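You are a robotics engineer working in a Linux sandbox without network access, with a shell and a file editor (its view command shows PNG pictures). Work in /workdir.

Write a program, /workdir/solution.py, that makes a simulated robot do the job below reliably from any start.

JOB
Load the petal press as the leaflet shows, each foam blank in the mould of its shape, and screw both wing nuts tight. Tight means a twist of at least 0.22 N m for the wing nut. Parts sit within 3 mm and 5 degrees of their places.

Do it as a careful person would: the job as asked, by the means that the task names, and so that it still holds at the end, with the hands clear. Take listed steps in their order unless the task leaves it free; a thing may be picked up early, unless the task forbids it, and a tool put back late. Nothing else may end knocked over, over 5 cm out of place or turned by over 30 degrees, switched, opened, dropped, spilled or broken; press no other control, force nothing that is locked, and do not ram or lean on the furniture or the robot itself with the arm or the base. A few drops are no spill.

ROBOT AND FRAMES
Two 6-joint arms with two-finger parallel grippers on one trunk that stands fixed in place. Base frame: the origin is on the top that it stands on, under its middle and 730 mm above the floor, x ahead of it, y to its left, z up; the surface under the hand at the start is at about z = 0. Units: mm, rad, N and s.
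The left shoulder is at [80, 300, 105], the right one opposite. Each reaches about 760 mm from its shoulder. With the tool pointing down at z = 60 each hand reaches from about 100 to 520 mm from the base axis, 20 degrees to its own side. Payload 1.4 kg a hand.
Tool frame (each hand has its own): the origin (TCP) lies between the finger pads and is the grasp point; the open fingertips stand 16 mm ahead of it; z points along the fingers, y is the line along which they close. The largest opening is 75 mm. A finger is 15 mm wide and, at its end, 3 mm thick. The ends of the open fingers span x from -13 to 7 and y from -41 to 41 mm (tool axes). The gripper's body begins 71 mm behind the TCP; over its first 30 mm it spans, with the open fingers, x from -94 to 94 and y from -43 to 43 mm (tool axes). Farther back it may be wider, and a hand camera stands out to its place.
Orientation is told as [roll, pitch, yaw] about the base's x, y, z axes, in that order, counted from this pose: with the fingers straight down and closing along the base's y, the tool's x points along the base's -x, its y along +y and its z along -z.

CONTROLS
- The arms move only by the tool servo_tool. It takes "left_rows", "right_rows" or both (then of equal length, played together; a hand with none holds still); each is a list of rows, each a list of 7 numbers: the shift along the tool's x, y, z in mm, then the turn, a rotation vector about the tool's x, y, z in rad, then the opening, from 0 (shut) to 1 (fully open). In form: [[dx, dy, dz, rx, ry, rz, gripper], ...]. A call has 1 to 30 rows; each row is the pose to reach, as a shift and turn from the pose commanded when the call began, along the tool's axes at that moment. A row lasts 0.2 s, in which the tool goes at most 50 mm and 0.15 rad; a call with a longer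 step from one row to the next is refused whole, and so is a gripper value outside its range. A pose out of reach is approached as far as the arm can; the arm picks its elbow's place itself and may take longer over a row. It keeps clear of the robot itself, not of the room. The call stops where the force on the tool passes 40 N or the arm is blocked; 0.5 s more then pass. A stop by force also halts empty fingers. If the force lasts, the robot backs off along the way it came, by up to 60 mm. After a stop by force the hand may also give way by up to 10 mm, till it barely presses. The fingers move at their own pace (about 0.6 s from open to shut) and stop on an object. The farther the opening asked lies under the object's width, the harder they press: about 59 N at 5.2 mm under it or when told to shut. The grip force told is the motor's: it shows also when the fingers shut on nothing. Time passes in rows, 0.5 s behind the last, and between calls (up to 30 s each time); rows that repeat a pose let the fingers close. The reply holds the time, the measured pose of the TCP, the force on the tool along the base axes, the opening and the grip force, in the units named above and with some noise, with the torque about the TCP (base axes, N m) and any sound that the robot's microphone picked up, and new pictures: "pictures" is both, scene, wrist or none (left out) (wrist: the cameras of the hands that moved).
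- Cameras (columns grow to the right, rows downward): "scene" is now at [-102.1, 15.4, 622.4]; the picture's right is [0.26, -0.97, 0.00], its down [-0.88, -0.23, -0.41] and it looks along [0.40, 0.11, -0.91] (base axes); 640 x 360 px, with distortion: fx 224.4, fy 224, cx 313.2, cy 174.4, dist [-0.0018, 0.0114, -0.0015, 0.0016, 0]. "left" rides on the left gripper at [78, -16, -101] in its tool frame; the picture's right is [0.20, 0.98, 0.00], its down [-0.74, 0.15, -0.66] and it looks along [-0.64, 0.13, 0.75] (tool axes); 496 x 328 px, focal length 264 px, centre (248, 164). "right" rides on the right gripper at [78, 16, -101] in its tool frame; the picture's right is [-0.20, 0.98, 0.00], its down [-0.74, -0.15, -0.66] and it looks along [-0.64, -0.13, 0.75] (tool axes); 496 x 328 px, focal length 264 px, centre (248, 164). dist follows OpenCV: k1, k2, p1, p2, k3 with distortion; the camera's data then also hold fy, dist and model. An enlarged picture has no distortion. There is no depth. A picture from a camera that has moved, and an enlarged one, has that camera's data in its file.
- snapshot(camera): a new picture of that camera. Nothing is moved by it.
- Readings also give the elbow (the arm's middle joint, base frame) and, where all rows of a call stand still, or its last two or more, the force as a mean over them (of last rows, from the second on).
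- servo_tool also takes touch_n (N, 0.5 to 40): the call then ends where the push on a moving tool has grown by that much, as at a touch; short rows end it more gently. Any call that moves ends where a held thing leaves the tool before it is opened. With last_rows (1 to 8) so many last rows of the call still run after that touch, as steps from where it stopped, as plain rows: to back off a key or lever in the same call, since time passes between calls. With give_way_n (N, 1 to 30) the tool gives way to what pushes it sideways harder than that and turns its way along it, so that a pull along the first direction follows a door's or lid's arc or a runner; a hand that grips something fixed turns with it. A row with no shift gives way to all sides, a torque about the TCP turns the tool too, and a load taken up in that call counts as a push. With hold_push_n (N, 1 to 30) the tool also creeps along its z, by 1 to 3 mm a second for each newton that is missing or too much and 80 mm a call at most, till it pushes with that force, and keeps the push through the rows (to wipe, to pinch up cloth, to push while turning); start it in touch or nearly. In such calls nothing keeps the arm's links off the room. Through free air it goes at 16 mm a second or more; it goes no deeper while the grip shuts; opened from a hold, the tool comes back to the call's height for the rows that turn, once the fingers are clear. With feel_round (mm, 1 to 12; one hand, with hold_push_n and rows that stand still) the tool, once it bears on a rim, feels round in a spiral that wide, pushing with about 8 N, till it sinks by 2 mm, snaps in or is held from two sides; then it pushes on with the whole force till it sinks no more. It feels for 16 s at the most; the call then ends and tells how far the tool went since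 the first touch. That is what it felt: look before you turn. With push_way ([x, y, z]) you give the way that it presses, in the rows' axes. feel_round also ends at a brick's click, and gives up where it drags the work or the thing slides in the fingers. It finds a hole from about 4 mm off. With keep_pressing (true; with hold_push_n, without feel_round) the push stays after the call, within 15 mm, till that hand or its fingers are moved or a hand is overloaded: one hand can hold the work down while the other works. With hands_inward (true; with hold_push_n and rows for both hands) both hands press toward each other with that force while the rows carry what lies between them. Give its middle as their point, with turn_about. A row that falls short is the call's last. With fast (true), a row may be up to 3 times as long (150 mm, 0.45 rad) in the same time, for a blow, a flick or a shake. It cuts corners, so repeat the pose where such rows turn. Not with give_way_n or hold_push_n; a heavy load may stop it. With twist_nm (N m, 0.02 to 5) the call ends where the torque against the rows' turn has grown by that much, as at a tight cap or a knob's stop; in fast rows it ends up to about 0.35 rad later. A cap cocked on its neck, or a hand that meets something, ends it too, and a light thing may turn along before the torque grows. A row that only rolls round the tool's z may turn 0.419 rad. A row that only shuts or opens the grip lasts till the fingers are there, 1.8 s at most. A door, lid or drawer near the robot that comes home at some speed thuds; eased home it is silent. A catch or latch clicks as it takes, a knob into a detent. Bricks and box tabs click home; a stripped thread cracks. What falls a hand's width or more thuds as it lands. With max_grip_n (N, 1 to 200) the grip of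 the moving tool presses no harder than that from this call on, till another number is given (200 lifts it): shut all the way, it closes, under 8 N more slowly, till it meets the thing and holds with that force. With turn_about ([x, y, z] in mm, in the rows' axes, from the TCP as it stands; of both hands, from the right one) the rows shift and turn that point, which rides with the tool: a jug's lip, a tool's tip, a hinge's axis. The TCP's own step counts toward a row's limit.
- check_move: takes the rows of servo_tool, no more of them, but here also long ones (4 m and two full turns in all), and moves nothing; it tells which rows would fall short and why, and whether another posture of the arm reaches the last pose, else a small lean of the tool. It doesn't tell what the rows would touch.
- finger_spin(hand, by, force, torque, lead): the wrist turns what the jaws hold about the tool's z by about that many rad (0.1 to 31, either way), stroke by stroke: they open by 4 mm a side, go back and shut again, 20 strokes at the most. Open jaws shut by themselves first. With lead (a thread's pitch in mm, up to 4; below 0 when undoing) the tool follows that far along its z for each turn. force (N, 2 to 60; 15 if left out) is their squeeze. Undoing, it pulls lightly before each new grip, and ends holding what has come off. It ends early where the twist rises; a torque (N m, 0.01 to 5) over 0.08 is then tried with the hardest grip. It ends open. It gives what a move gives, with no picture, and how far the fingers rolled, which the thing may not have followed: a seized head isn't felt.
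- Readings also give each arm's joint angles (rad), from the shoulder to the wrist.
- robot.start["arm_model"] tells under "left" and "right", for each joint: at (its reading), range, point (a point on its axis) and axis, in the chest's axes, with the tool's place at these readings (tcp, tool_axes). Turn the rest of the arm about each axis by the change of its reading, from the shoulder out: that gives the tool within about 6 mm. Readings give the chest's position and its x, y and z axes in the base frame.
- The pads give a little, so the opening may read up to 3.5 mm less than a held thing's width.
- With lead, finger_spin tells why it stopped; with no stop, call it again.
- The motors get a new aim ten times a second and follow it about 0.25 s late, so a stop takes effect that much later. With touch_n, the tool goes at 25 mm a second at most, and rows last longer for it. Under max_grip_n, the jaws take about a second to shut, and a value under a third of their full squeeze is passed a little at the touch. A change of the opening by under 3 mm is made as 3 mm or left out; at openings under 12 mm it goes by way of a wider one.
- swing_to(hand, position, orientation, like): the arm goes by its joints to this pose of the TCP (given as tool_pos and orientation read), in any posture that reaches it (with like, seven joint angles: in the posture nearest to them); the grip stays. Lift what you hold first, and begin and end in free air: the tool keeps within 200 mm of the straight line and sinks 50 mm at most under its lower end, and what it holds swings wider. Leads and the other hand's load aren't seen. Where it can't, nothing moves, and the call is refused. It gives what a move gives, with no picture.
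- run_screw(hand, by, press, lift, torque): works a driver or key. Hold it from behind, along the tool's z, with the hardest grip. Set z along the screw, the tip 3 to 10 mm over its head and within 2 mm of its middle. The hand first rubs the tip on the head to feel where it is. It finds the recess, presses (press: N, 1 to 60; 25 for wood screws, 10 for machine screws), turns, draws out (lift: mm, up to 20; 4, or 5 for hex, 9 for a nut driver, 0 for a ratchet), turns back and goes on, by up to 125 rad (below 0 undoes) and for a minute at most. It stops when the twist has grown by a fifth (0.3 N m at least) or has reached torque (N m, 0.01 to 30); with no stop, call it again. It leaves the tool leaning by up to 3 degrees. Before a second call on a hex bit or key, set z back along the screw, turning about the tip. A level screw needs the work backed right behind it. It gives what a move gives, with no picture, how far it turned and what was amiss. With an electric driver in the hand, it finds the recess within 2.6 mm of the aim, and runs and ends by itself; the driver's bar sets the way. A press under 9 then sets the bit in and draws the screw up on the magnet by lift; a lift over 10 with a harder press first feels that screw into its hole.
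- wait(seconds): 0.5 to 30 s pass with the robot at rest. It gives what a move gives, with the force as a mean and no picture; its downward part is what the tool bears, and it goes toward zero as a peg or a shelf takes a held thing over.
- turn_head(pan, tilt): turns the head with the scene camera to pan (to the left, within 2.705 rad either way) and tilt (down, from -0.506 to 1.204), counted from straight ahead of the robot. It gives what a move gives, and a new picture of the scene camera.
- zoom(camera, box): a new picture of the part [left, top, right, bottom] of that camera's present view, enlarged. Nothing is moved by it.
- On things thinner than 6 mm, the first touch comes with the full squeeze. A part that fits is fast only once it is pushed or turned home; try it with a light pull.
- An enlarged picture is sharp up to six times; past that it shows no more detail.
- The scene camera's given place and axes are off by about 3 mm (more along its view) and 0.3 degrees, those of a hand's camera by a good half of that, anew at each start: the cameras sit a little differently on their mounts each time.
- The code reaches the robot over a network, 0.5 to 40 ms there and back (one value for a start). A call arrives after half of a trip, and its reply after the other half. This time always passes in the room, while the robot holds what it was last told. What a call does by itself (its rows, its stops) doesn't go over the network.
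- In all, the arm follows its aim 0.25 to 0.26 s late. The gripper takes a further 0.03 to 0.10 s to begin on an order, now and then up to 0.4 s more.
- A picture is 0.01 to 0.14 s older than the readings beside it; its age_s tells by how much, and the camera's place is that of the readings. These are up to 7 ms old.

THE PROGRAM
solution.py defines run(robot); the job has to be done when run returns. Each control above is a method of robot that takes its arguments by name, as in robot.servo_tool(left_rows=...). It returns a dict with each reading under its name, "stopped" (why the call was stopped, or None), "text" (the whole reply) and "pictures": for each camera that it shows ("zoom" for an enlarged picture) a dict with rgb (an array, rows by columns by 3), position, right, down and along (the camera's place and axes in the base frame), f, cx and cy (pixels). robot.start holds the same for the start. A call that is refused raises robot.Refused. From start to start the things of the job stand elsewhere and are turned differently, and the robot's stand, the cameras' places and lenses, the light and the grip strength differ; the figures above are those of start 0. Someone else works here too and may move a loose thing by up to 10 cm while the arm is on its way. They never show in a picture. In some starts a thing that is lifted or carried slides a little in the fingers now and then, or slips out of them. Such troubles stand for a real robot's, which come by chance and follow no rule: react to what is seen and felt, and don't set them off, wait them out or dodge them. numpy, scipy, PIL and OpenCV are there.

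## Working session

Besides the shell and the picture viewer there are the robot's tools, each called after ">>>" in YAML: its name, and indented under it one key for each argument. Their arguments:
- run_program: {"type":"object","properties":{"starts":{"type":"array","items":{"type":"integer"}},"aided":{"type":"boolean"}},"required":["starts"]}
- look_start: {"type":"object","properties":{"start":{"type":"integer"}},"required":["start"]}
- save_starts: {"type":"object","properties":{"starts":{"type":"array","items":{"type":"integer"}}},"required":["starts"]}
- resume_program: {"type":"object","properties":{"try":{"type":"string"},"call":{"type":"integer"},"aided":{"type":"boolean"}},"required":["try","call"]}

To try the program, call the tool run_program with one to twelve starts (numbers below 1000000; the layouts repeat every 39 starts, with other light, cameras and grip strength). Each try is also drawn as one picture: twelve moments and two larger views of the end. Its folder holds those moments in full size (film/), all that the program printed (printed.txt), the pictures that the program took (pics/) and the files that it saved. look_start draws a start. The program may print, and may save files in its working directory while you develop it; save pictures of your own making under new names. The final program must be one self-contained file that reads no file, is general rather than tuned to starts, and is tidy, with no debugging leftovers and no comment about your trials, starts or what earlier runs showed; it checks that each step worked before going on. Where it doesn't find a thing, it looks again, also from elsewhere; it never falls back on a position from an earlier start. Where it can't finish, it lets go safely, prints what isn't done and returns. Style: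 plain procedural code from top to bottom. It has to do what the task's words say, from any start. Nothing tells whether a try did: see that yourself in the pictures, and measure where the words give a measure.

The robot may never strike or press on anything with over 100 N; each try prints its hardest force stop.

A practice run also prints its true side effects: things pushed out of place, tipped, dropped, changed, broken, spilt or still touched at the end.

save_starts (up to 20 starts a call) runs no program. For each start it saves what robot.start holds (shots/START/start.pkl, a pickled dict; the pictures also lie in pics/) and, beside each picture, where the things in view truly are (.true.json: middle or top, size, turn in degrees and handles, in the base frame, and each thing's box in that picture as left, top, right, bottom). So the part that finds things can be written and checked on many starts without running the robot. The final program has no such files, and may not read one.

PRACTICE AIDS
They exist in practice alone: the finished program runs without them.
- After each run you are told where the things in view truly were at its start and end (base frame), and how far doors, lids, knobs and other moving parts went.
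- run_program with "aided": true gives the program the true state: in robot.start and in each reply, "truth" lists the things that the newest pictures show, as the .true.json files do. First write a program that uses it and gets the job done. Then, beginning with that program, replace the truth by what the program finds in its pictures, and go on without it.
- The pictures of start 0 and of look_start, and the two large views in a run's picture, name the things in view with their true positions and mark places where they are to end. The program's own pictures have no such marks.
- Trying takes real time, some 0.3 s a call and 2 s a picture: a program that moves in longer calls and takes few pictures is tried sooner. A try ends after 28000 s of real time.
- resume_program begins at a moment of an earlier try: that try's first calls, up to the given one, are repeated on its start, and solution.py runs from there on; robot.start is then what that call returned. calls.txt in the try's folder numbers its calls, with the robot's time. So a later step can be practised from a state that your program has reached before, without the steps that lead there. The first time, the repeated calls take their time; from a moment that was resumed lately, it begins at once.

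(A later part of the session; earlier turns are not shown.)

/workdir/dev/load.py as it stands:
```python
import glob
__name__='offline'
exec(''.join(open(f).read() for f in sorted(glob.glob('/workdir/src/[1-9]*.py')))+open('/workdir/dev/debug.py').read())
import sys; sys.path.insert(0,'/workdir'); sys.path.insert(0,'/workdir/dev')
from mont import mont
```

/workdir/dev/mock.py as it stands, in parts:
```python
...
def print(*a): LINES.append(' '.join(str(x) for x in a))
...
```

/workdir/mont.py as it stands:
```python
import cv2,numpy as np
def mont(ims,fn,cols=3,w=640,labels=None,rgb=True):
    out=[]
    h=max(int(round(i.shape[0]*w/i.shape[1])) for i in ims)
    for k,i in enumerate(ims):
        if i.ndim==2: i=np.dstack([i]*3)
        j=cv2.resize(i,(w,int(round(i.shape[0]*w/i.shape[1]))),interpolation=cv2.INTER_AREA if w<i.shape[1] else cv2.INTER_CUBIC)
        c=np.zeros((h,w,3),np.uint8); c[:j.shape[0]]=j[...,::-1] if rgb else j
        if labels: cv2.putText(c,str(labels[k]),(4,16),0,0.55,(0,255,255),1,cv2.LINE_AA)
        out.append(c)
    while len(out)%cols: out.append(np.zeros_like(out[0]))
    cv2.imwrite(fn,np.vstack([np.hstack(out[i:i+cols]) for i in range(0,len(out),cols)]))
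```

View /workdir/pics/a.png

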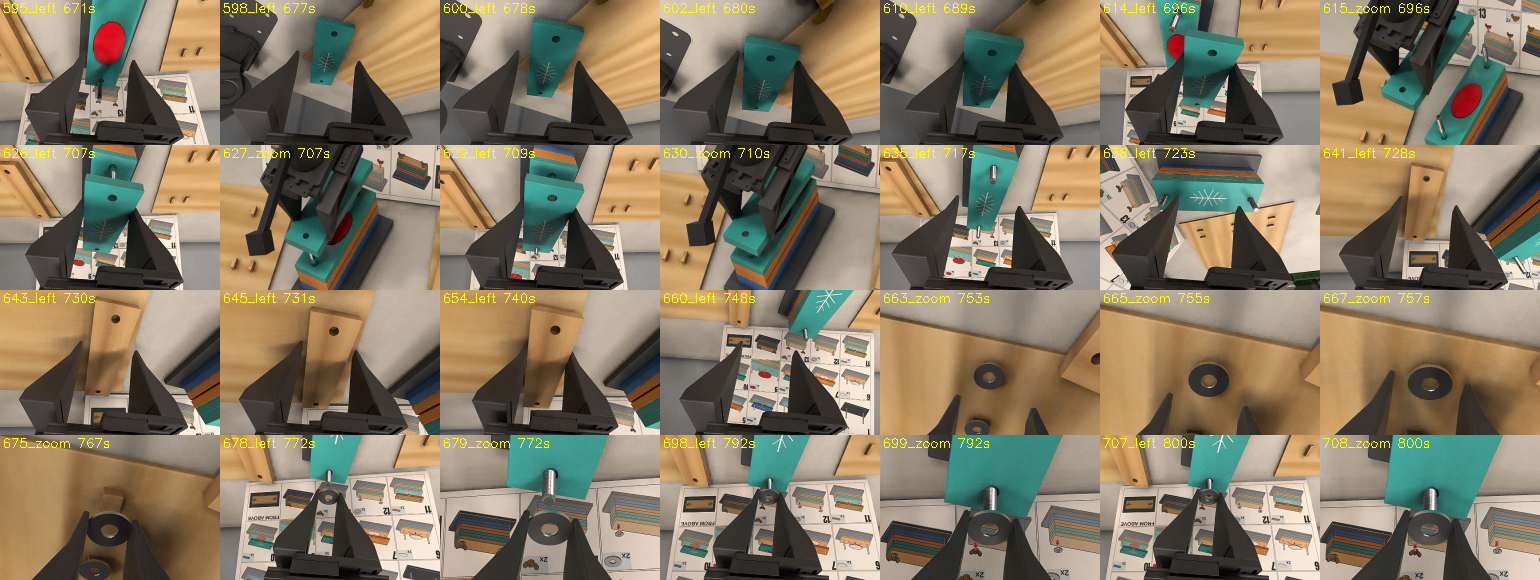

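```bash
cd /workdir/runs/060_start20/pics && python3 - <<'EOF'
import cv2,numpy as np
def c(f,box=(150,0,360,240)):
    im=cv2.imread(f); x0,y0,x1,y1=box
    im=cv2.resize(im[y0:y1,x0:x1],(336,384),interpolation=cv2.INTER_CUBIC); cv2.putText(im,f,(2,14),0,0.5,(0,255,255),1); return im
a=[c(f'{n}_left.png') for n in (315,326,329,337)]
b=[c(f'{n}_left.png') for n in (382,392,397,402)]
d=[c(f'{n}_left.png') for n in (445,451,454,461)]
cv2.imwrite('/workdir/pics/a.png',np.vstack([np.hstack(a),np.hstack(b),np.hstack(d)]))
EOF
```

```text
(no output)
```

View /workdir/pics/a.png

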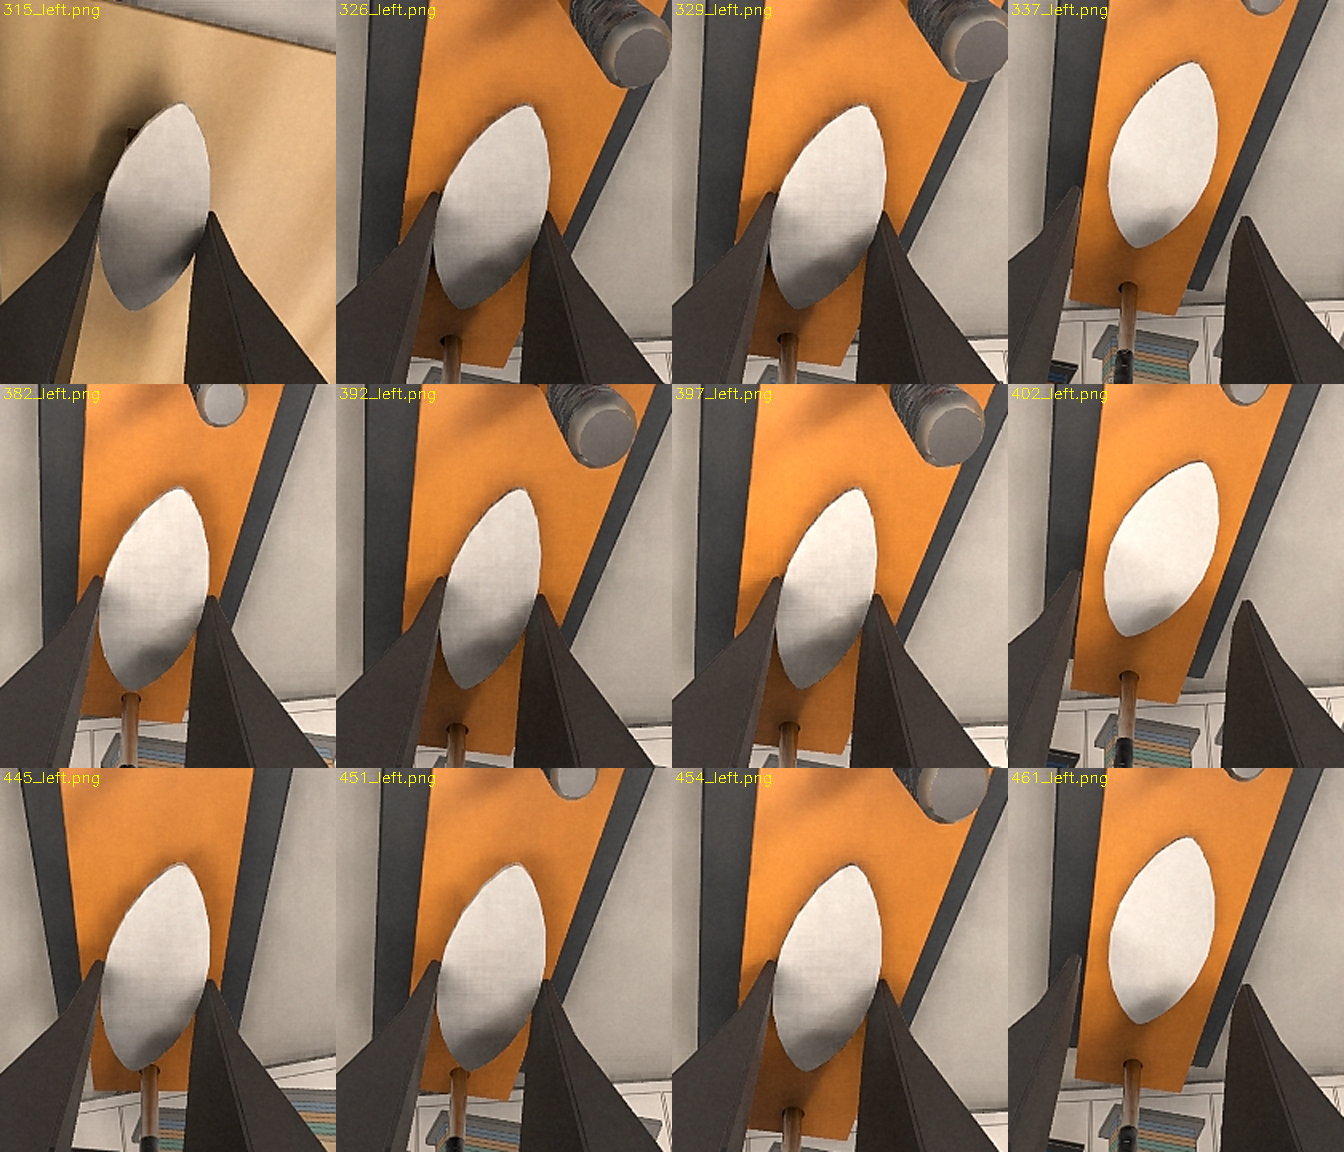

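View /workdir/runs/060_start26/film.png

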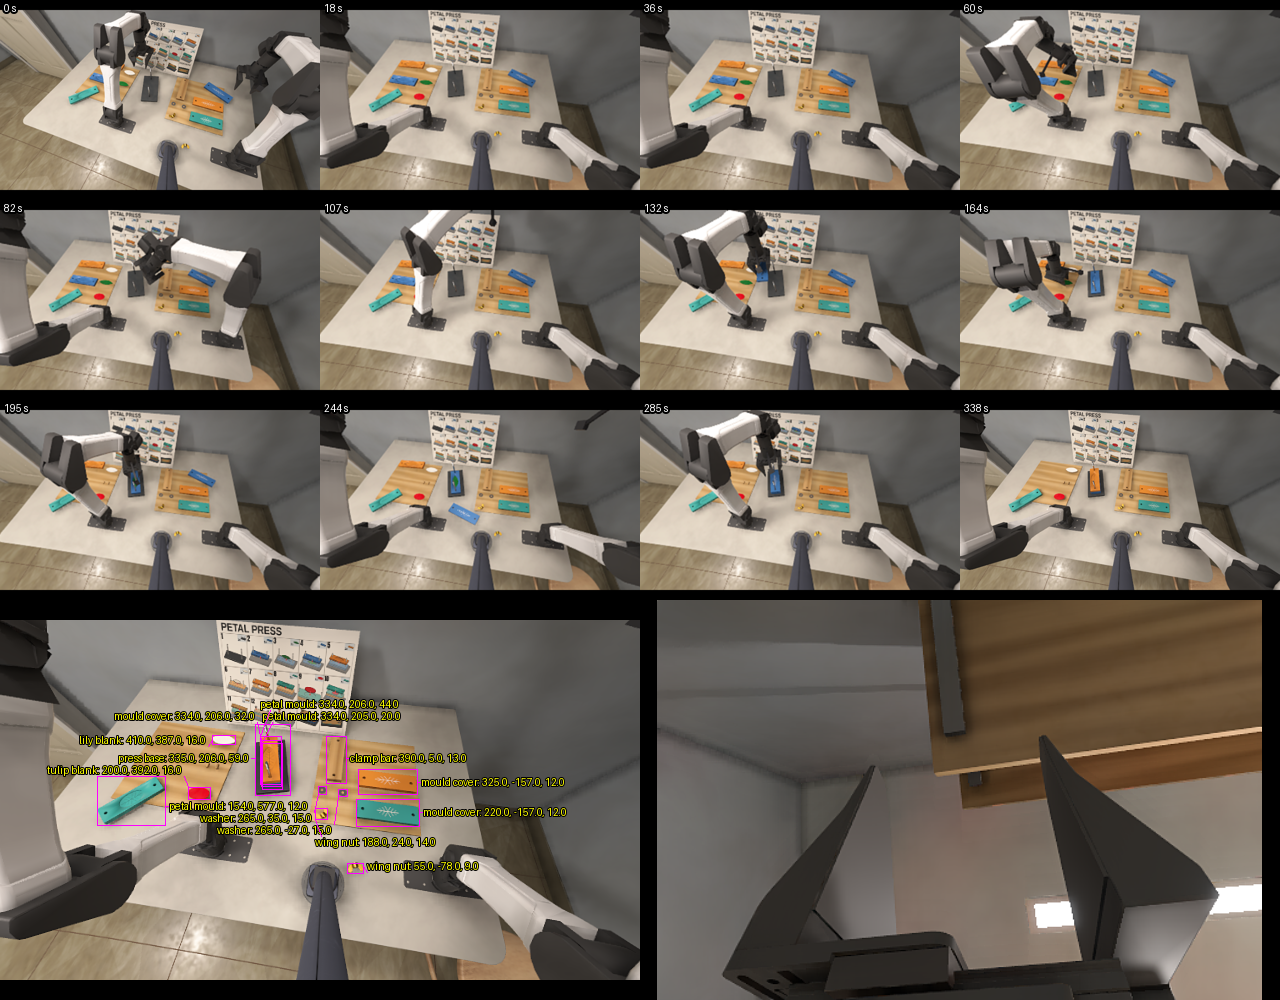

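```bash
cd /workdir && tail -32 runs/060_start26/calls.txt | awk '{printf "%s %s %s; ", $1,$2,$4}'; echo; cat dev/mock.py | head -120
```

```text
220 293.3 servo_tool; 221 293.3 snapshot; 222 295.2 servo_tool; 223 295.3 snapshot; 224 296.5 servo_tool; 225 297.6 servo_tool; 226 298.8 servo_tool; 227 300.1 servo_tool; 228 301.9 servo_tool; 229 301.9 snapshot; 230 303.1 swing_to; 231 306.9 servo_tool; 232 307.0 snapshot; 233 307.4 zoom; 234 308.6 servo_tool; 235 309.8 servo_tool; 236 310.9 servo_tool; 237 310.9 snapshot; 238 311.1 zoom; 239 312.4 servo_tool; 240 312.4 snapshot; 241 312.5 zoom; 242 314.2 servo_tool; 243 314.2 snapshot; 244 314.7 zoom; 245 317.2 servo_tool; 246 318.5 servo_tool; 247 321.1 servo_tool; 248 323.3 servo_tool; 249 323.3 snapshot; 250 333.4 swing_to; 251 338.0 servo_tool; 
"""Kinematic mock: python3 dev/mock.py 0,1,2 [seed]  -- runs the planner on known layouts."""
import sys, json, time as _t
ARGS = sys.argv[1:]
exec(open('/workdir/dev/load.py').read())
import builtins
LINES = []
def print(*a): LINES.append(' '.join(str(x) for x in a))
FRICTION[:] = 0; BACKLASH[:] = 0; SAG[:] = 0

def layout(n):
    L = {}
    for f in glob.glob(f'/workdir/shots/{n}/pics/*.true.json'):
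        for t in json.load(open(f))['things']: L[(t['name'], tuple(t['centre']))] = t
    L = list(L.values())
    get = lambda name: [t for t in L if t['name'] == name]
    leaf, lily = get('leaf blank')[0], get('lily blank')[0]
    if not get('tulip blank'):
        L.append(dict(leaf, name='tulip blank', centre=list(2 * np.array(leaf['centre']) - lily['centre'])))
    boards = get('parts board')
    if not any(b['centre'][1] > 250 for b in boards):
        boards.append(dict(centre=list(apply(pose(leaf['centre'], (0, 0, leaf['yaw'] * DEG)), (-100, 0, 0))), yaw=leaf['yaw']))
    if not any(b['centre'][1] < 250 for b in boards):
        w = np.mean([t['centre'] for t in get('washer')], axis=0)
        boards.append(dict(centre=list(w + (60, -99, 0)), yaw=-90))
    return L, boards

def setup(n, seed=None):
    L, boards = layout(n)
    S.arms = {h: SimpleNamespace(q=PARKED.copy(), aim=PARKED.copy(), grip=1.0, opening=75.0, lag={-1: np.zeros(6), 1: np.zeros(6)}, boost=np.zeros(6), slack=np.zeros(6), holding=0.0) for h in HANDS}; S.mishaps = []
    S.pedestals = {}; S.fixtures = [(MAST, pose())] + [(PILLAR, pose(f)) for f in ARM_FOOT.values()]
    start_filter(); DBG.all_truth = L; truth_things(None)
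    for name, t in DBG.named.items():
        if name.startswith('nut'):
            S.things[name].anchor = pose(t['centre'], (0, 0, t['yaw'] * DEG)) @ shift(z=-0.5) @ turn(x=np.pi / 2) @ shift(z=-11) @ turn(z=np.pi / 2)
    if seed is not None:
        rng = np.random.default_rng(seed * 100 + n)
        for h in HANDS: S.x[S.slot[h + ' zeros']] = rng.normal(size=6) * np.array([0.5, 0.5, 0.5, 3, 1.5, 2]) * DEG; S.x[S.slot[h + ' foot']] = rng.normal(size=3) * (8, 4, 3)
    S.fixtures.append((LEAFLET, pose((526, thing_pose('base')[1, 3] - 20, 0))))
    S.ground = np.zeros(GRID.shape[:2])
    for b in boards:
        p = apply(inv(pose(b['centre'], (0, 0, b['yaw'] * DEG))), GRID)
        S.ground[(np.abs(p[..., 0]) < 155) & (np.abs(p[..., 1]) < 160)] = 6
    S.ground[norm(GRID[..., :2]) < 62] = np.nan
    for f in ARM_FOOT.values(): S.ground[(np.abs(GRID[..., 0] - f[0]) < 45) & (np.abs(GRID[..., 1] - f[1]) < 105)] = np.nan
    for name in S.things:
        near = outside(SHAPES[name], apply(inv(thing_pose(name)), GRID.reshape(-1, 3))) < 6
        S.ground[near.reshape(S.ground.shape)] = np.nan
        if kind_of(name) in ("blank", "washer"):
            S.pedestals[name] = (shape([prism(0.6 * SHAPES[name].solids[0].corners[:, :2], -PEDESTAL_H, 0, 6)]), thing_pose(name))
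    S.reply = {h + '_gripper_force': 0 for h in HANDS}

def send(hand, aims, **o):
    arm = S.arms[hand]
    if (np.array(aims) < JOINT_LOW - 0.003).any() or (np.array(aims) > JOINT_HIGH + 0.003).any(): print('   LIMIT', hand, sys._getframe(3).f_code.co_name, np.array(aims)[-1] / DEG)
    arm.q = arm.aim = np.clip(aims[-1], JOINT_LOW, JOINT_HIGH)
    if arm.grip or sys._getframe(2).f_code.co_name != 'take' and not carried(hand): arm.opening = arm.grip * 75
    elif not carried(hand): arm.opening = HUB_H if abs(sys._getframe(2).f_locals['grasp'][2, 1]) > 0.7 else grip_width(CUR[0]) * (0.8 if CUR[0] in BLANKS else 1)
    return True
def pulse(hand, change): return send(hand, [S.arms[hand].q + change])
def observe(*a, **k): return True
def snapshot(*a): return None
def zoom(*a): return None
def find(name):
    L = sys._getframe(1).f_locals; a, b = (apply(T, (0, 0, FINGERTIP)) for T in L['poses'][1:])
    d = (b - a) / norm(b - a)
    S.things[name].anchor = pushed(name, a + 14 * d, SHOVE * d); S.x[S.slot[name]] = 0; print('   LIMIT shoved'); park(L['hand'])
    return True
def is_in_place(hand, name, seat, mould=None): set_thing(name, in_press(mould) @ shift(z=8.5) if mould else seat, spread(1, 1, 1, 1, 1, 1), "base"); return True
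def regain_aim(hand): pass
def screw(name): plan_fork(name); return True
CUR = [None]
def mock_run(n, seed=None):
    setup(n, seed); LINES.clear(); out = []
    for name, seat, mould in steps():
        CUR[0] = name; t0 = _t.process_time(); first = len(LINES); note = ''
        try:
            do_step(name, seat, mould)
        except Setback as e:
            note = ' FAIL ' + str(e); set_thing(name, seat, spread(1, 1, 1, 1, 1, 1), 'base')
        ls = LINES[first:]
        plans = [l.split('ways from')[1].replace(' direct', '').replace(' relay', '') for l in ls if l.startswith('   plan')]
        cost = max([min(float(v) for v in p.split(',')[1:]) for p in plans] or [0])
        margins = [float(l.split('margin=')[1].split()[0]) for l in ls if 'margin=' in l]
        least = min([float(l.split('least')[1].split()[0]) for l in ls if 'margin=' in l] or [30])
        bad = [l.strip() for l in ls if 'LIMIT' in l]
        dt = _t.process_time() - t0
        if note or cost > 22 or least < 3 or min(margins or [0]) < -6 or bad or dt > 25 or VERBOSE:
            out.append(f"  {name}:{';'.join(plans)} m={min(margins or [0]):.0f} least={least:.0f} {dt:.0f}s {bad[:1] or ''}{note}")
    return out
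VERBOSE = 'v' in ARGS
if ARGS and ARGS[0][0].isdigit():
    for n in map(int, ARGS[0].split(',')):
        out = mock_run(n, int(ARGS[1]) if len(ARGS) > 1 and ARGS[1].isdigit() else None)
        builtins.print(f'layout {n}' + '\n'.join([''] + out), flush=True)
        if 'log' in ARGS: builtins.print('\n'.join(LINES))
```

```bash
cd /workdir && python3 dev/sheet.py 060_start26 0 55 6 250; cat dev/load.py; ls dev
```

```text
105 105 285
29
import glob
__name__='offline'
exec(''.join(open(f).read() for f in sorted(glob.glob('/workdir/src/[1-9]*.py')))+open('/workdir/dev/debug.py').read())
import sys; sys.path.insert(0,'/workdir'); sys.path.insert(0,'/workdir/dev')
from mont import mont
debug.py
e20.py
e21.py
e22.py
e23.py
e24.py
fits.py
lint.py
load.py
mock.py
mockall.sh
noscrew.py
plot.py
pr.sh
probe.py
r0.py
resume.sh
s1.py
sheet.py
sub.py
sum.py
sv.py
x1.py
```

View /workdir/pics/a.png

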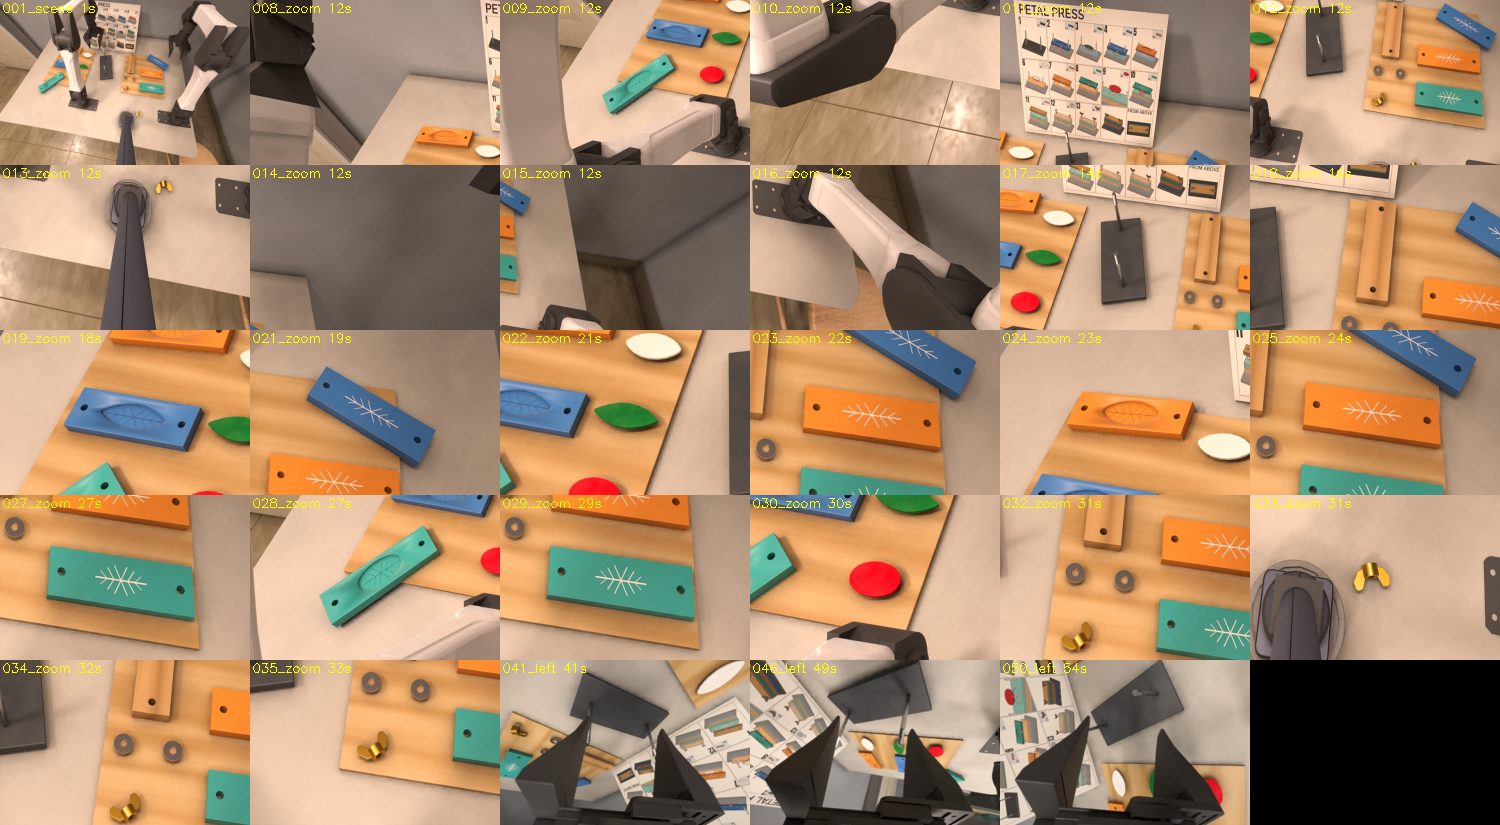

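```bash
cd /workdir && python3 dev/sheet.py 060_start26 85 135 6 250; cat dev/sv.py | head -60; python3 - <<'EOF'
import cv2,numpy as np
im=cv2.imread('/workdir/runs/060_start26/pics/024_zoom.png')[...,::-1]
print(im[250:256,560:566].reshape(-1,3).mean(0), im[80:90,300:310].reshape(-1,3).mean(0))
im=cv2.imread('/workdir/runs/060_start26/pics/013_zoom.png')[...,::-1]; print(im[100:110,100:110].reshape(-1,3).mean(0))
EOF
```

```text
105 105 285
27
exec(open('/workdir/dev/load.py').read())
def load_survey(n):
    f=sorted(glob.glob(f'/workdir/runs/*_start{n}/survey.pkl'))[-1]
    out,lens,truth=pickle.load(open(f,'rb'))
    S.arms={h:SimpleNamespace(q=out[0][0][h],opening=75,slack=np.zeros(6)) for h in HANDS}
    start_filter(); S.lenses={'scene':lens}; DBG.all_truth=truth; DBG.save=False
    return out
def posture(out,k):
    for h in HANDS: S.arms[h].q=out[k][0][h]
    return out[k][1]
def emulate(views):
    """zoom from the saved tiles"""
    def fake(camera, points, most=6):
        lens=S.lenses['scene']; E=eye_pose(lens); p=apply(inv(E),points); px=project(lens,p)
        k=1/np.clip(((px.max(0)-px.min(0)+8)/lens.size).max(),1/most,1)
        z=p.mean(0)/norm(p.mean(0)); x=np.cross((0,1,0),z); x/=norm(x); R=frame((0,0,0),x,np.cross(z,x),z)
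        v=SimpleNamespace(camera='scene',given=lens.given@R,f=lens.f*k,blurred={},centre=lens.size/2,size=lens.size)
        uv=np.stack(np.meshgrid(np.arange(640)+.5,np.arange(360)+.5),-1); rays=np.dstack([(uv-v.centre)/v.f,np.ones((360,640))])*500
        rgb=np.zeros((360,640,3),np.uint8)
        for t in views:
            q=project(t,apply(inv(t.given)@v.given,rays)); m=in_picture(t,q,1); rgb[m]=sample(t.rgb,q)[m]
        v.rgb=rgb; return v
    globals()['zoom']=fake
[254.13888889 244.58333333 216.75      ] [219.13 185.98 158.74]
[247.8  210.43 180.34]
```

View /workdir/pics/a.png

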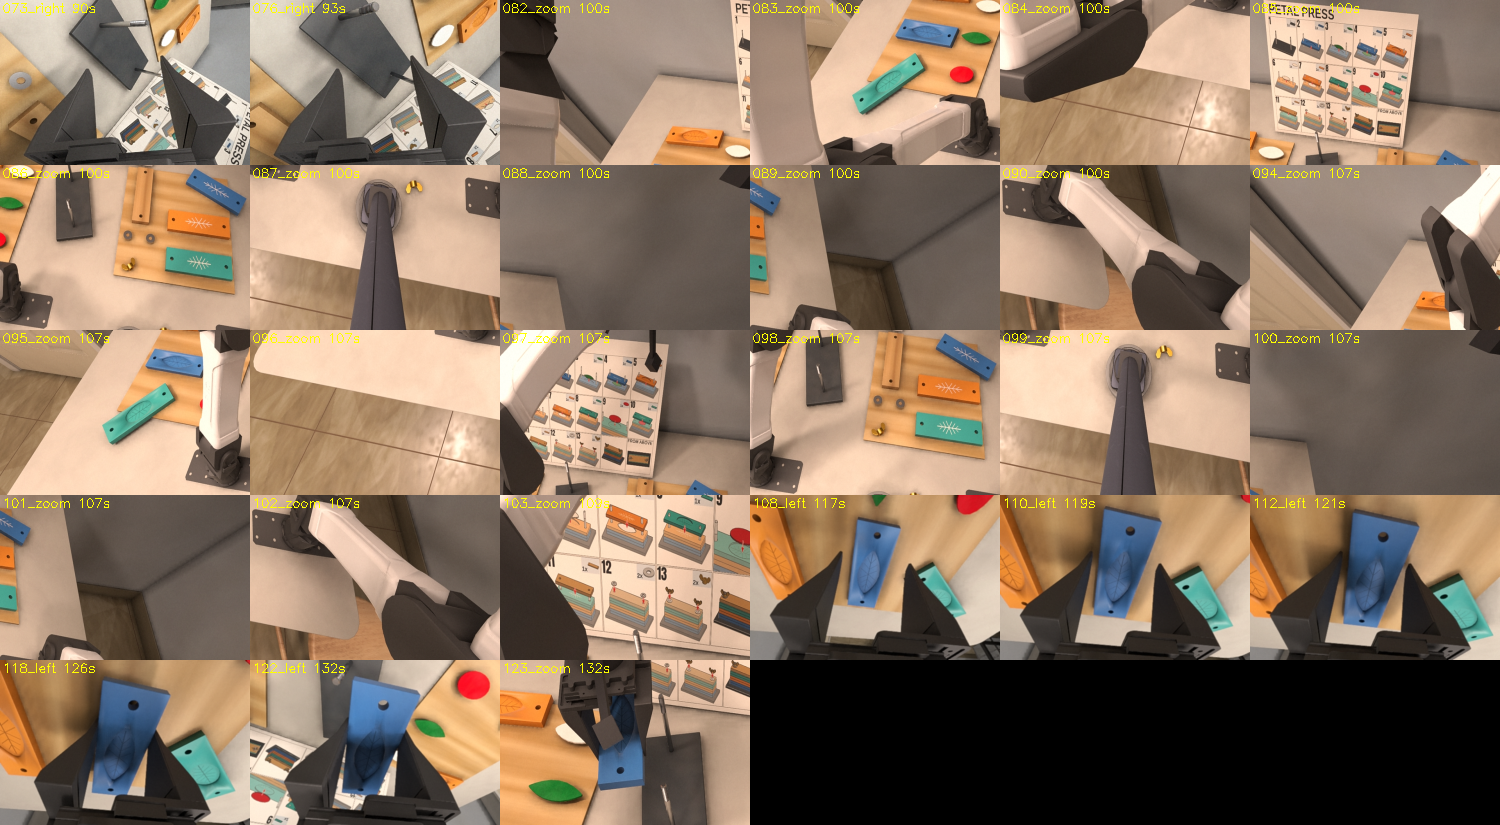

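View /workdir/runs/060_start25/film.png

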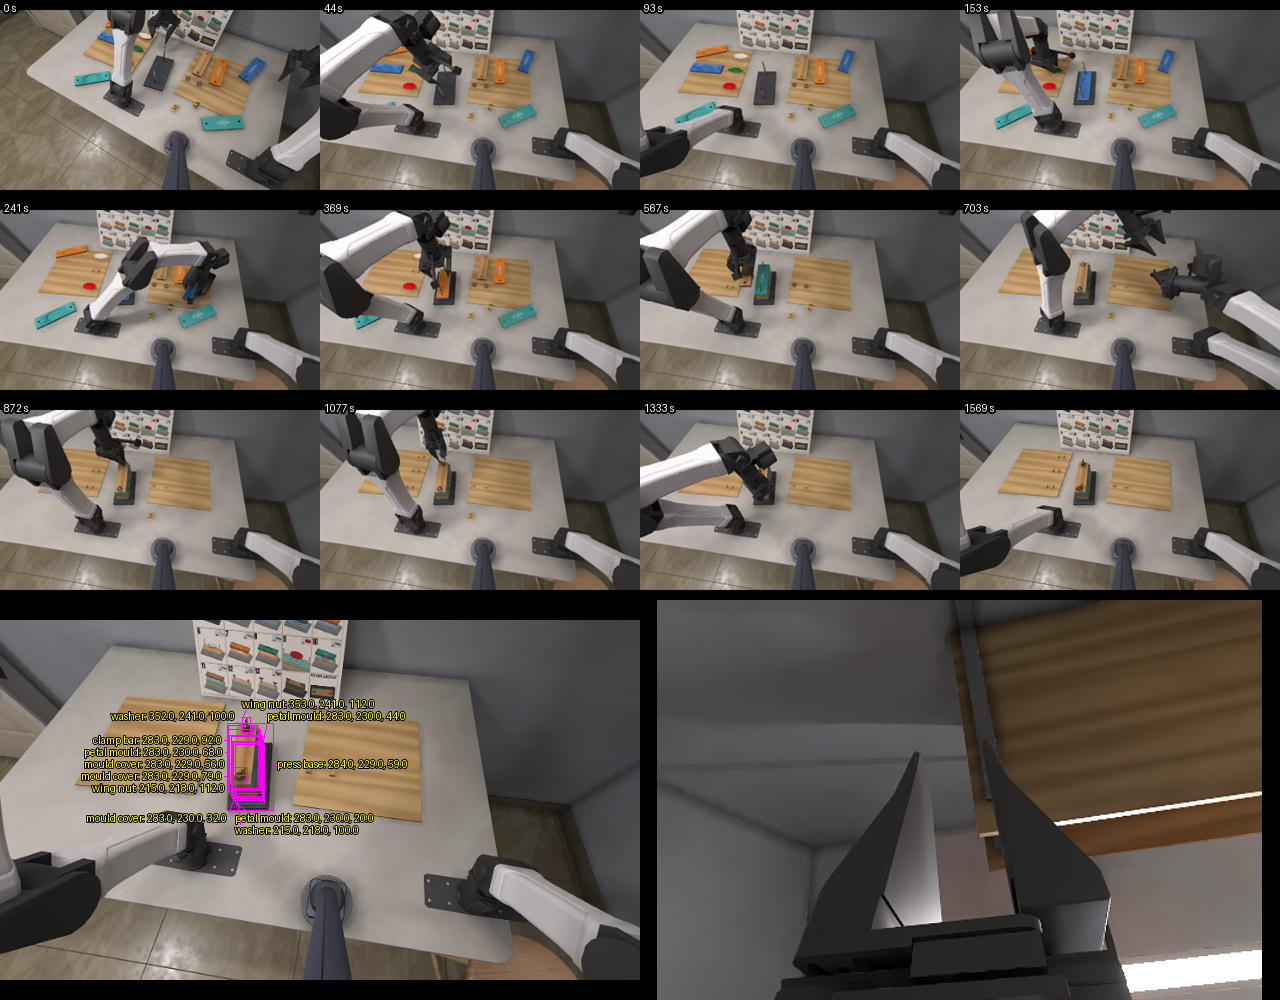

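```bash
cd /workdir && awk '{printf "%s:%s%s ", $1,substr($4,1,2),($4=="swing_to"?"("$2")":"")}' runs/060_start25/calls.txt | cut -c1-3600; ls shots | wc -l
```

```text
1:tu 2:sw(2.0) 3:se 4:sw(7.1) 5:se 6:zo 7:zo 8:zo 9:zo 10:zo 11:zo 12:zo 13:zo 14:zo 15:zo 16:zo 17:zo 18:zo 19:zo 20:zo 21:zo 22:zo 23:zo 24:zo 25:zo 26:zo 27:zo 28:zo 29:zo 30:zo 31:zo 32:sw(34.2) 33:se 34:se 35:sn 36:sw(41.3) 37:se 38:sn 39:sw(45.1) 40:se 41:se 42:sn 43:sw(53.2) 44:se 45:sn 46:sw(57.2) 47:se 48:se 49:sw(63.5) 50:se 51:se 52:sn 53:sw(70.7) 54:se 55:sn 56:sw(76.6) 57:se 58:se 59:sn 60:sw(84.2) 61:se 62:sn 63:sw(87.2) 64:se 65:se 66:zo 67:zo 68:zo 69:zo 70:zo 71:zo 72:zo 73:zo 74:zo 75:sw(95.5) 76:se 77:zo 78:zo 79:zo 80:zo 81:zo 82:zo 83:zo 84:zo 85:zo 86:zo 87:sw(102.8) 88:se 89:se 90:sn 91:se 92:sn 93:se 94:sn 95:se 96:se 97:se 98:sn 99:sw(118.1) 100:se 101:se 102:sn 103:zo 104:se 105:se 106:se 107:sn 108:zo 109:se 110:se 111:se 112:sn 113:zo 114:se 115:sn 116:zo 117:se 118:se 119:se 120:se 121:sn 122:sw(145.1) 123:se 124:sn 125:se 126:sn 127:se 128:sn 129:se 130:se 131:sw(156.1) 132:se 133:se 134:se 135:sn 136:sw(161.3) 137:se 138:se 139:sn 140:sw(167.9) 141:se 142:sn 143:se 144:se 145:sn 146:se 147:se 148:se 149:se 150:sn 151:sw(181.6) 152:se 153:sn 154:sw(187.6) 155:se 156:se 157:sw(194.6) 158:se 159:se 160:sn 161:se 162:sn 163:se 164:sn 165:se 166:se 167:se 168:se 169:se 170:se 171:sn 172:sw(212.9) 173:se 174:sn 175:se 176:se 177:se 178:se 179:sn 180:sw(222.9) 181:se 182:sw(228.7) 183:sw(229.9) 184:se 185:se 186:sn 187:se 188:sn 189:se 190:sn 191:se 192:se 193:se 194:se 195:sn 196:sw(246.3) 197:se 198:sn 199:zo 200:se 201:se 202:se 203:se 204:se 205:se 206:se 207:se 208:se 209:sn 210:zo 211:se 212:sn 213:zo 214:se 215:se 216:se 217:se 218:sn 219:sw(277.8) 220:se 221:se 222:sn 223:se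 224:se 225:se 226:se 227:sw(292.1) 228:se 229:se 230:zo 231:zo 232:zo 233:zo 234:zo 235:zo 236:zo 237:zo 238:zo 239:zo 240:sw(301.8) 241:se 242:se 243:sn 244:se 245:sn 246:se 247:sn 248:se 249:se 250:se 251:se 252:se 253:sn 254:sw(318.7) 255:se 256:se 257:sn 258:se 259:se 260:se 261:se 262:sn 263:sw(337.9) 264:se 265:sn 266:se 267:sn 268:se 269:sn 270:se 271:se 272:se 273:se 274:sn 275:sw(350.1) 276:se 277:sn 278:zo 279:se 280:se 281:se 282:sn 283:zo 284:se 285:sn 286:zo 287:se 288:se 289:se 290:se 291:sn 292:sw(369.3) 293:se 294:sn 295:se 296:sn 297:se 298:sn 299:se 300:se 301:se 302:se 303:se 304:se 305:se 306:se 307:se 308:se 309:se 310:sw(391.0) 311:se 312:se 313:se 314:sn 315:sw(396.1) 316:se 317:se 318:sn 319:sw(402.5) 320:se 321:sn 322:se 323:se 324:se 325:se 326:se 327:se 328:sn 329:se 330:se 331:se 332:se 333:sn 334:sw(419.2) 335:se 336:sn 337:se 338:sn 339:se 340:sn 341:se 342:se 343:se 344:se 345:se 346:se 347:sn 348:sw(434.9) 349:se 350:sn 351:zo 352:se 353:se 354:se 355:se 356:se 357:sn 358:zo 359:se 360:sn 361:zo 362:se 363:se 364:se 365:se 366:sn 367:sw(455.7) 368:se 369:sn 370:se 371:sn 372:se 373:sn 374:se 375:se 376:se 377:sn 378:sw(469.3) 379:se 380:se 381:sn 382:zo 383:se 384:se 385:sn 386:zo 387:se 388:sn 389:zo 390:se 391:se 392:se 393:se 394:sn 395:sw(488.0) 396:se 397:sn 398:se 399:sn 400:se 401:sn 402:se 403:se 404:se 405:sw(499.1) 406:se 407:se 408:se 409:sn 410:sw(503.8) 411:se 412:sn 413:sw(508.1) 414:se 415:sn 416:se 417:sn 418:se 419:se 420:se 421:se 422:sn 423:sw(518.1) 424:se 425:sn 426:se 427:sn 428:se 429:sn 430:se 431:se 432:se 433:sn 434:sw(530.9) 435:se 436:sn 437:zo 438:se 439:se 440:se 441:se 442:sn 443:zo 444:se 445:sn 446:zo 447:se 448:se 449:se 450:se 451:sn 452:sw(551.1) 453:se 454:sn 455:se 456:sn 457:se 458:sn 459:se 460:se 461:se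 462:se 463:sn 464:sw(563.3) 465:se 466:sn 467:zo 468:se 469:se 470:se 471:se 472:se 473:sn 474:zo 475:se 476:sn 477:zo 478:se 479:se 480:se 481:se 482:sn 483:sw
20
```

```bash
cd /workdir && awk '$2>640 && $2<800 {printf "%s:%s(%d) ", $1,substr($4,1,2),$2}' runs/060_start25/calls.txt | cut -c1-2500; echo; python3 dev/sheet.py 060_start25 660 800 6 250
```

```text
530:se(640) 531:se(641) 532:sn(641) 533:zo(641) 534:se(643) 535:sn(643) 536:zo(643) 537:se(645) 538:se(648) 539:se(649) 540:zo(649) 541:sw(653) 542:se(657) 543:se(659) 544:sw(660) 545:se(664) 546:se(667) 547:zo(667) 548:se(669) 549:zo(669) 550:se(671) 551:zo(671) 552:se(673) 553:se(676) 554:se(677) 555:zo(677) 556:sw(684) 557:se(689) 558:se(692) 559:zo(692) 560:sw(693) 561:se(698) 562:se(702) 563:se(704) 564:zo(704) 565:se(706) 566:zo(706) 567:se(708) 568:zo(708) 569:se(709) 570:se(711) 571:se(712) 572:se(714) 573:sw(715) 574:se(720) 575:sw(720) 576:sw(723) 577:se(728) 578:se(731) 579:sn(731) 580:zo(731) 581:se(732) 582:se(733) 583:sn(733) 584:zo(733) 585:se(735) 586:sn(735) 587:zo(735) 588:se(736) 589:se(738) 590:se(739) 591:zo(739) 592:sw(742) 593:se(747) 594:se(748) 595:zo(748) 596:se(752) 597:se(753) 598:se(754) 599:se(758) 600:se(759) 601:se(761) 602:se(762) 603:zo(762) 604:se(769) 605:se(771) 606:se(773) 607:se(774) 608:se(778) 609:se(783) 610:se(784) 611:se(786) 612:se(787) 613:zo(787) 614:se(794) 615:se(796) 616:se(798) 617:se(799) 

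266 266 1005
18
```

View /workdir/pics/a.png

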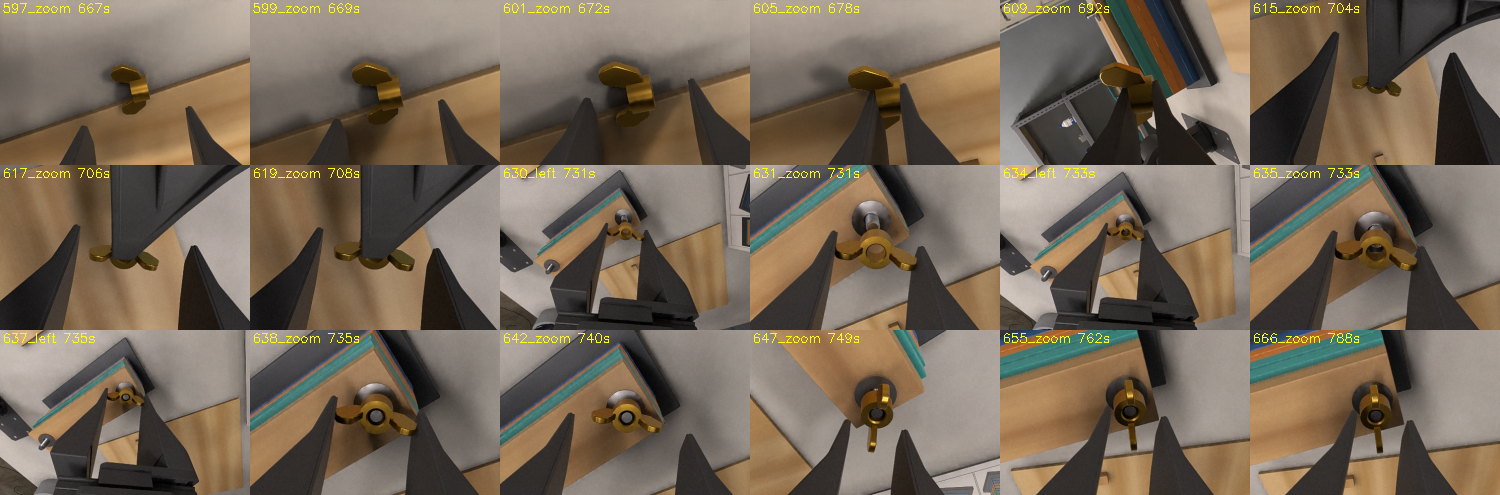

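```bash
cd /workdir && python3 dev/sheet.py 060_start24 195 300 7 220
```

```text
260 260 1136
30
```

View /workdir/pics/a.png

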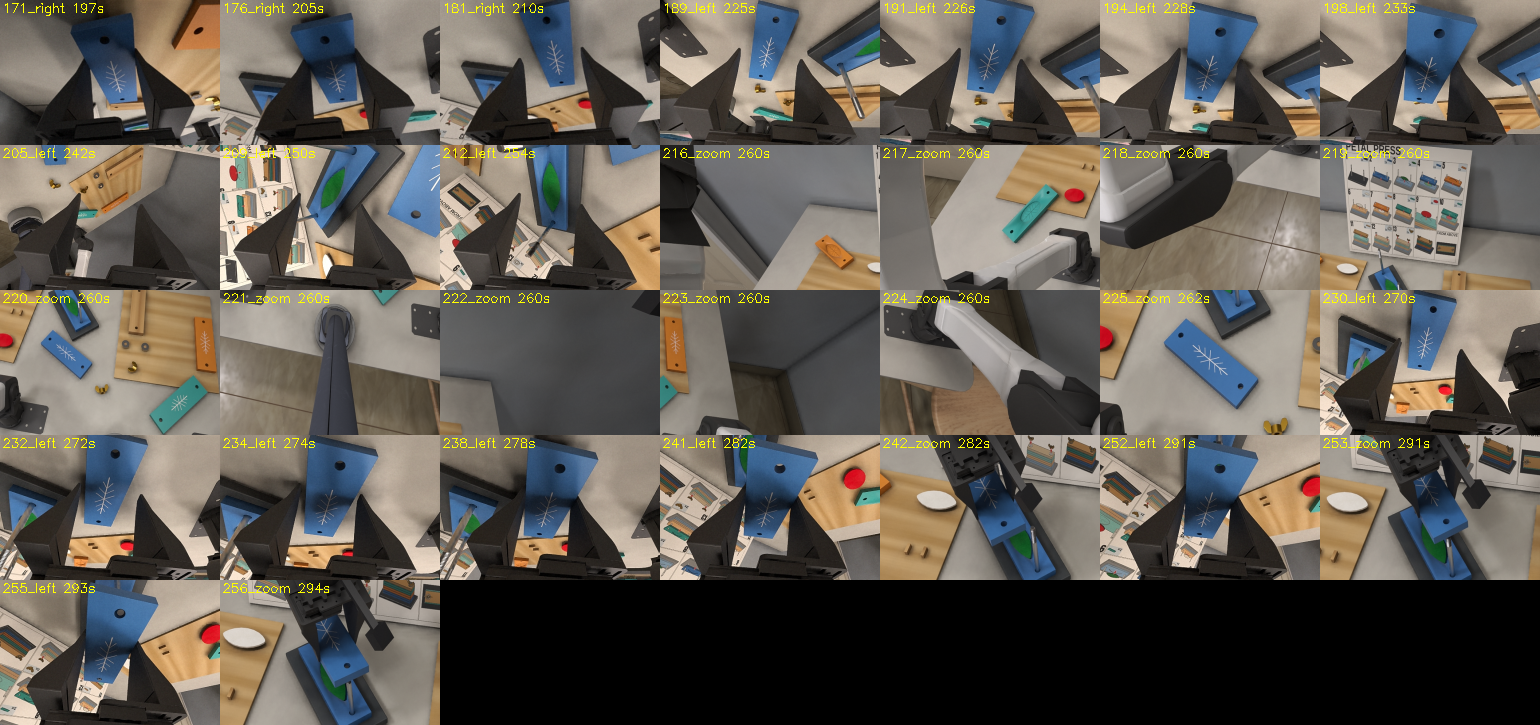

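```bash
cd /workdir && python3 - <<'EOF'
import re
calls=[l.split() for l in open('/workdir/runs/060_start30/calls.txt')]
# stretches with snapshot+zoom pairs
print([int(float(c[1])) for a,c in zip(calls,calls[1:]) if a[3]=='snapshot' and c[3]=='zoom' and float(c[1])>700])
EOF
```

```text
[701, 733, 739, 741, 769, 773, 775, 777, 803, 859, 863, 865, 872, 875, 885, 889, 891, 896, 898, 902, 904, 941, 961, 963, 1421, 1432, 1434, 1438, 1440, 1446, 1449, 1456, 1458, 1464, 1466, 1471, 1476, 1479, 1484, 1486, 1490, 1492, 1498, 1500, 1505, 1508, 1554, 1559, 1560, 1562]
```

```bash
cd /workdir && python3 dev/sheet.py 060_start30 800 965 7 220
```

```text
329 329 1524
49
```

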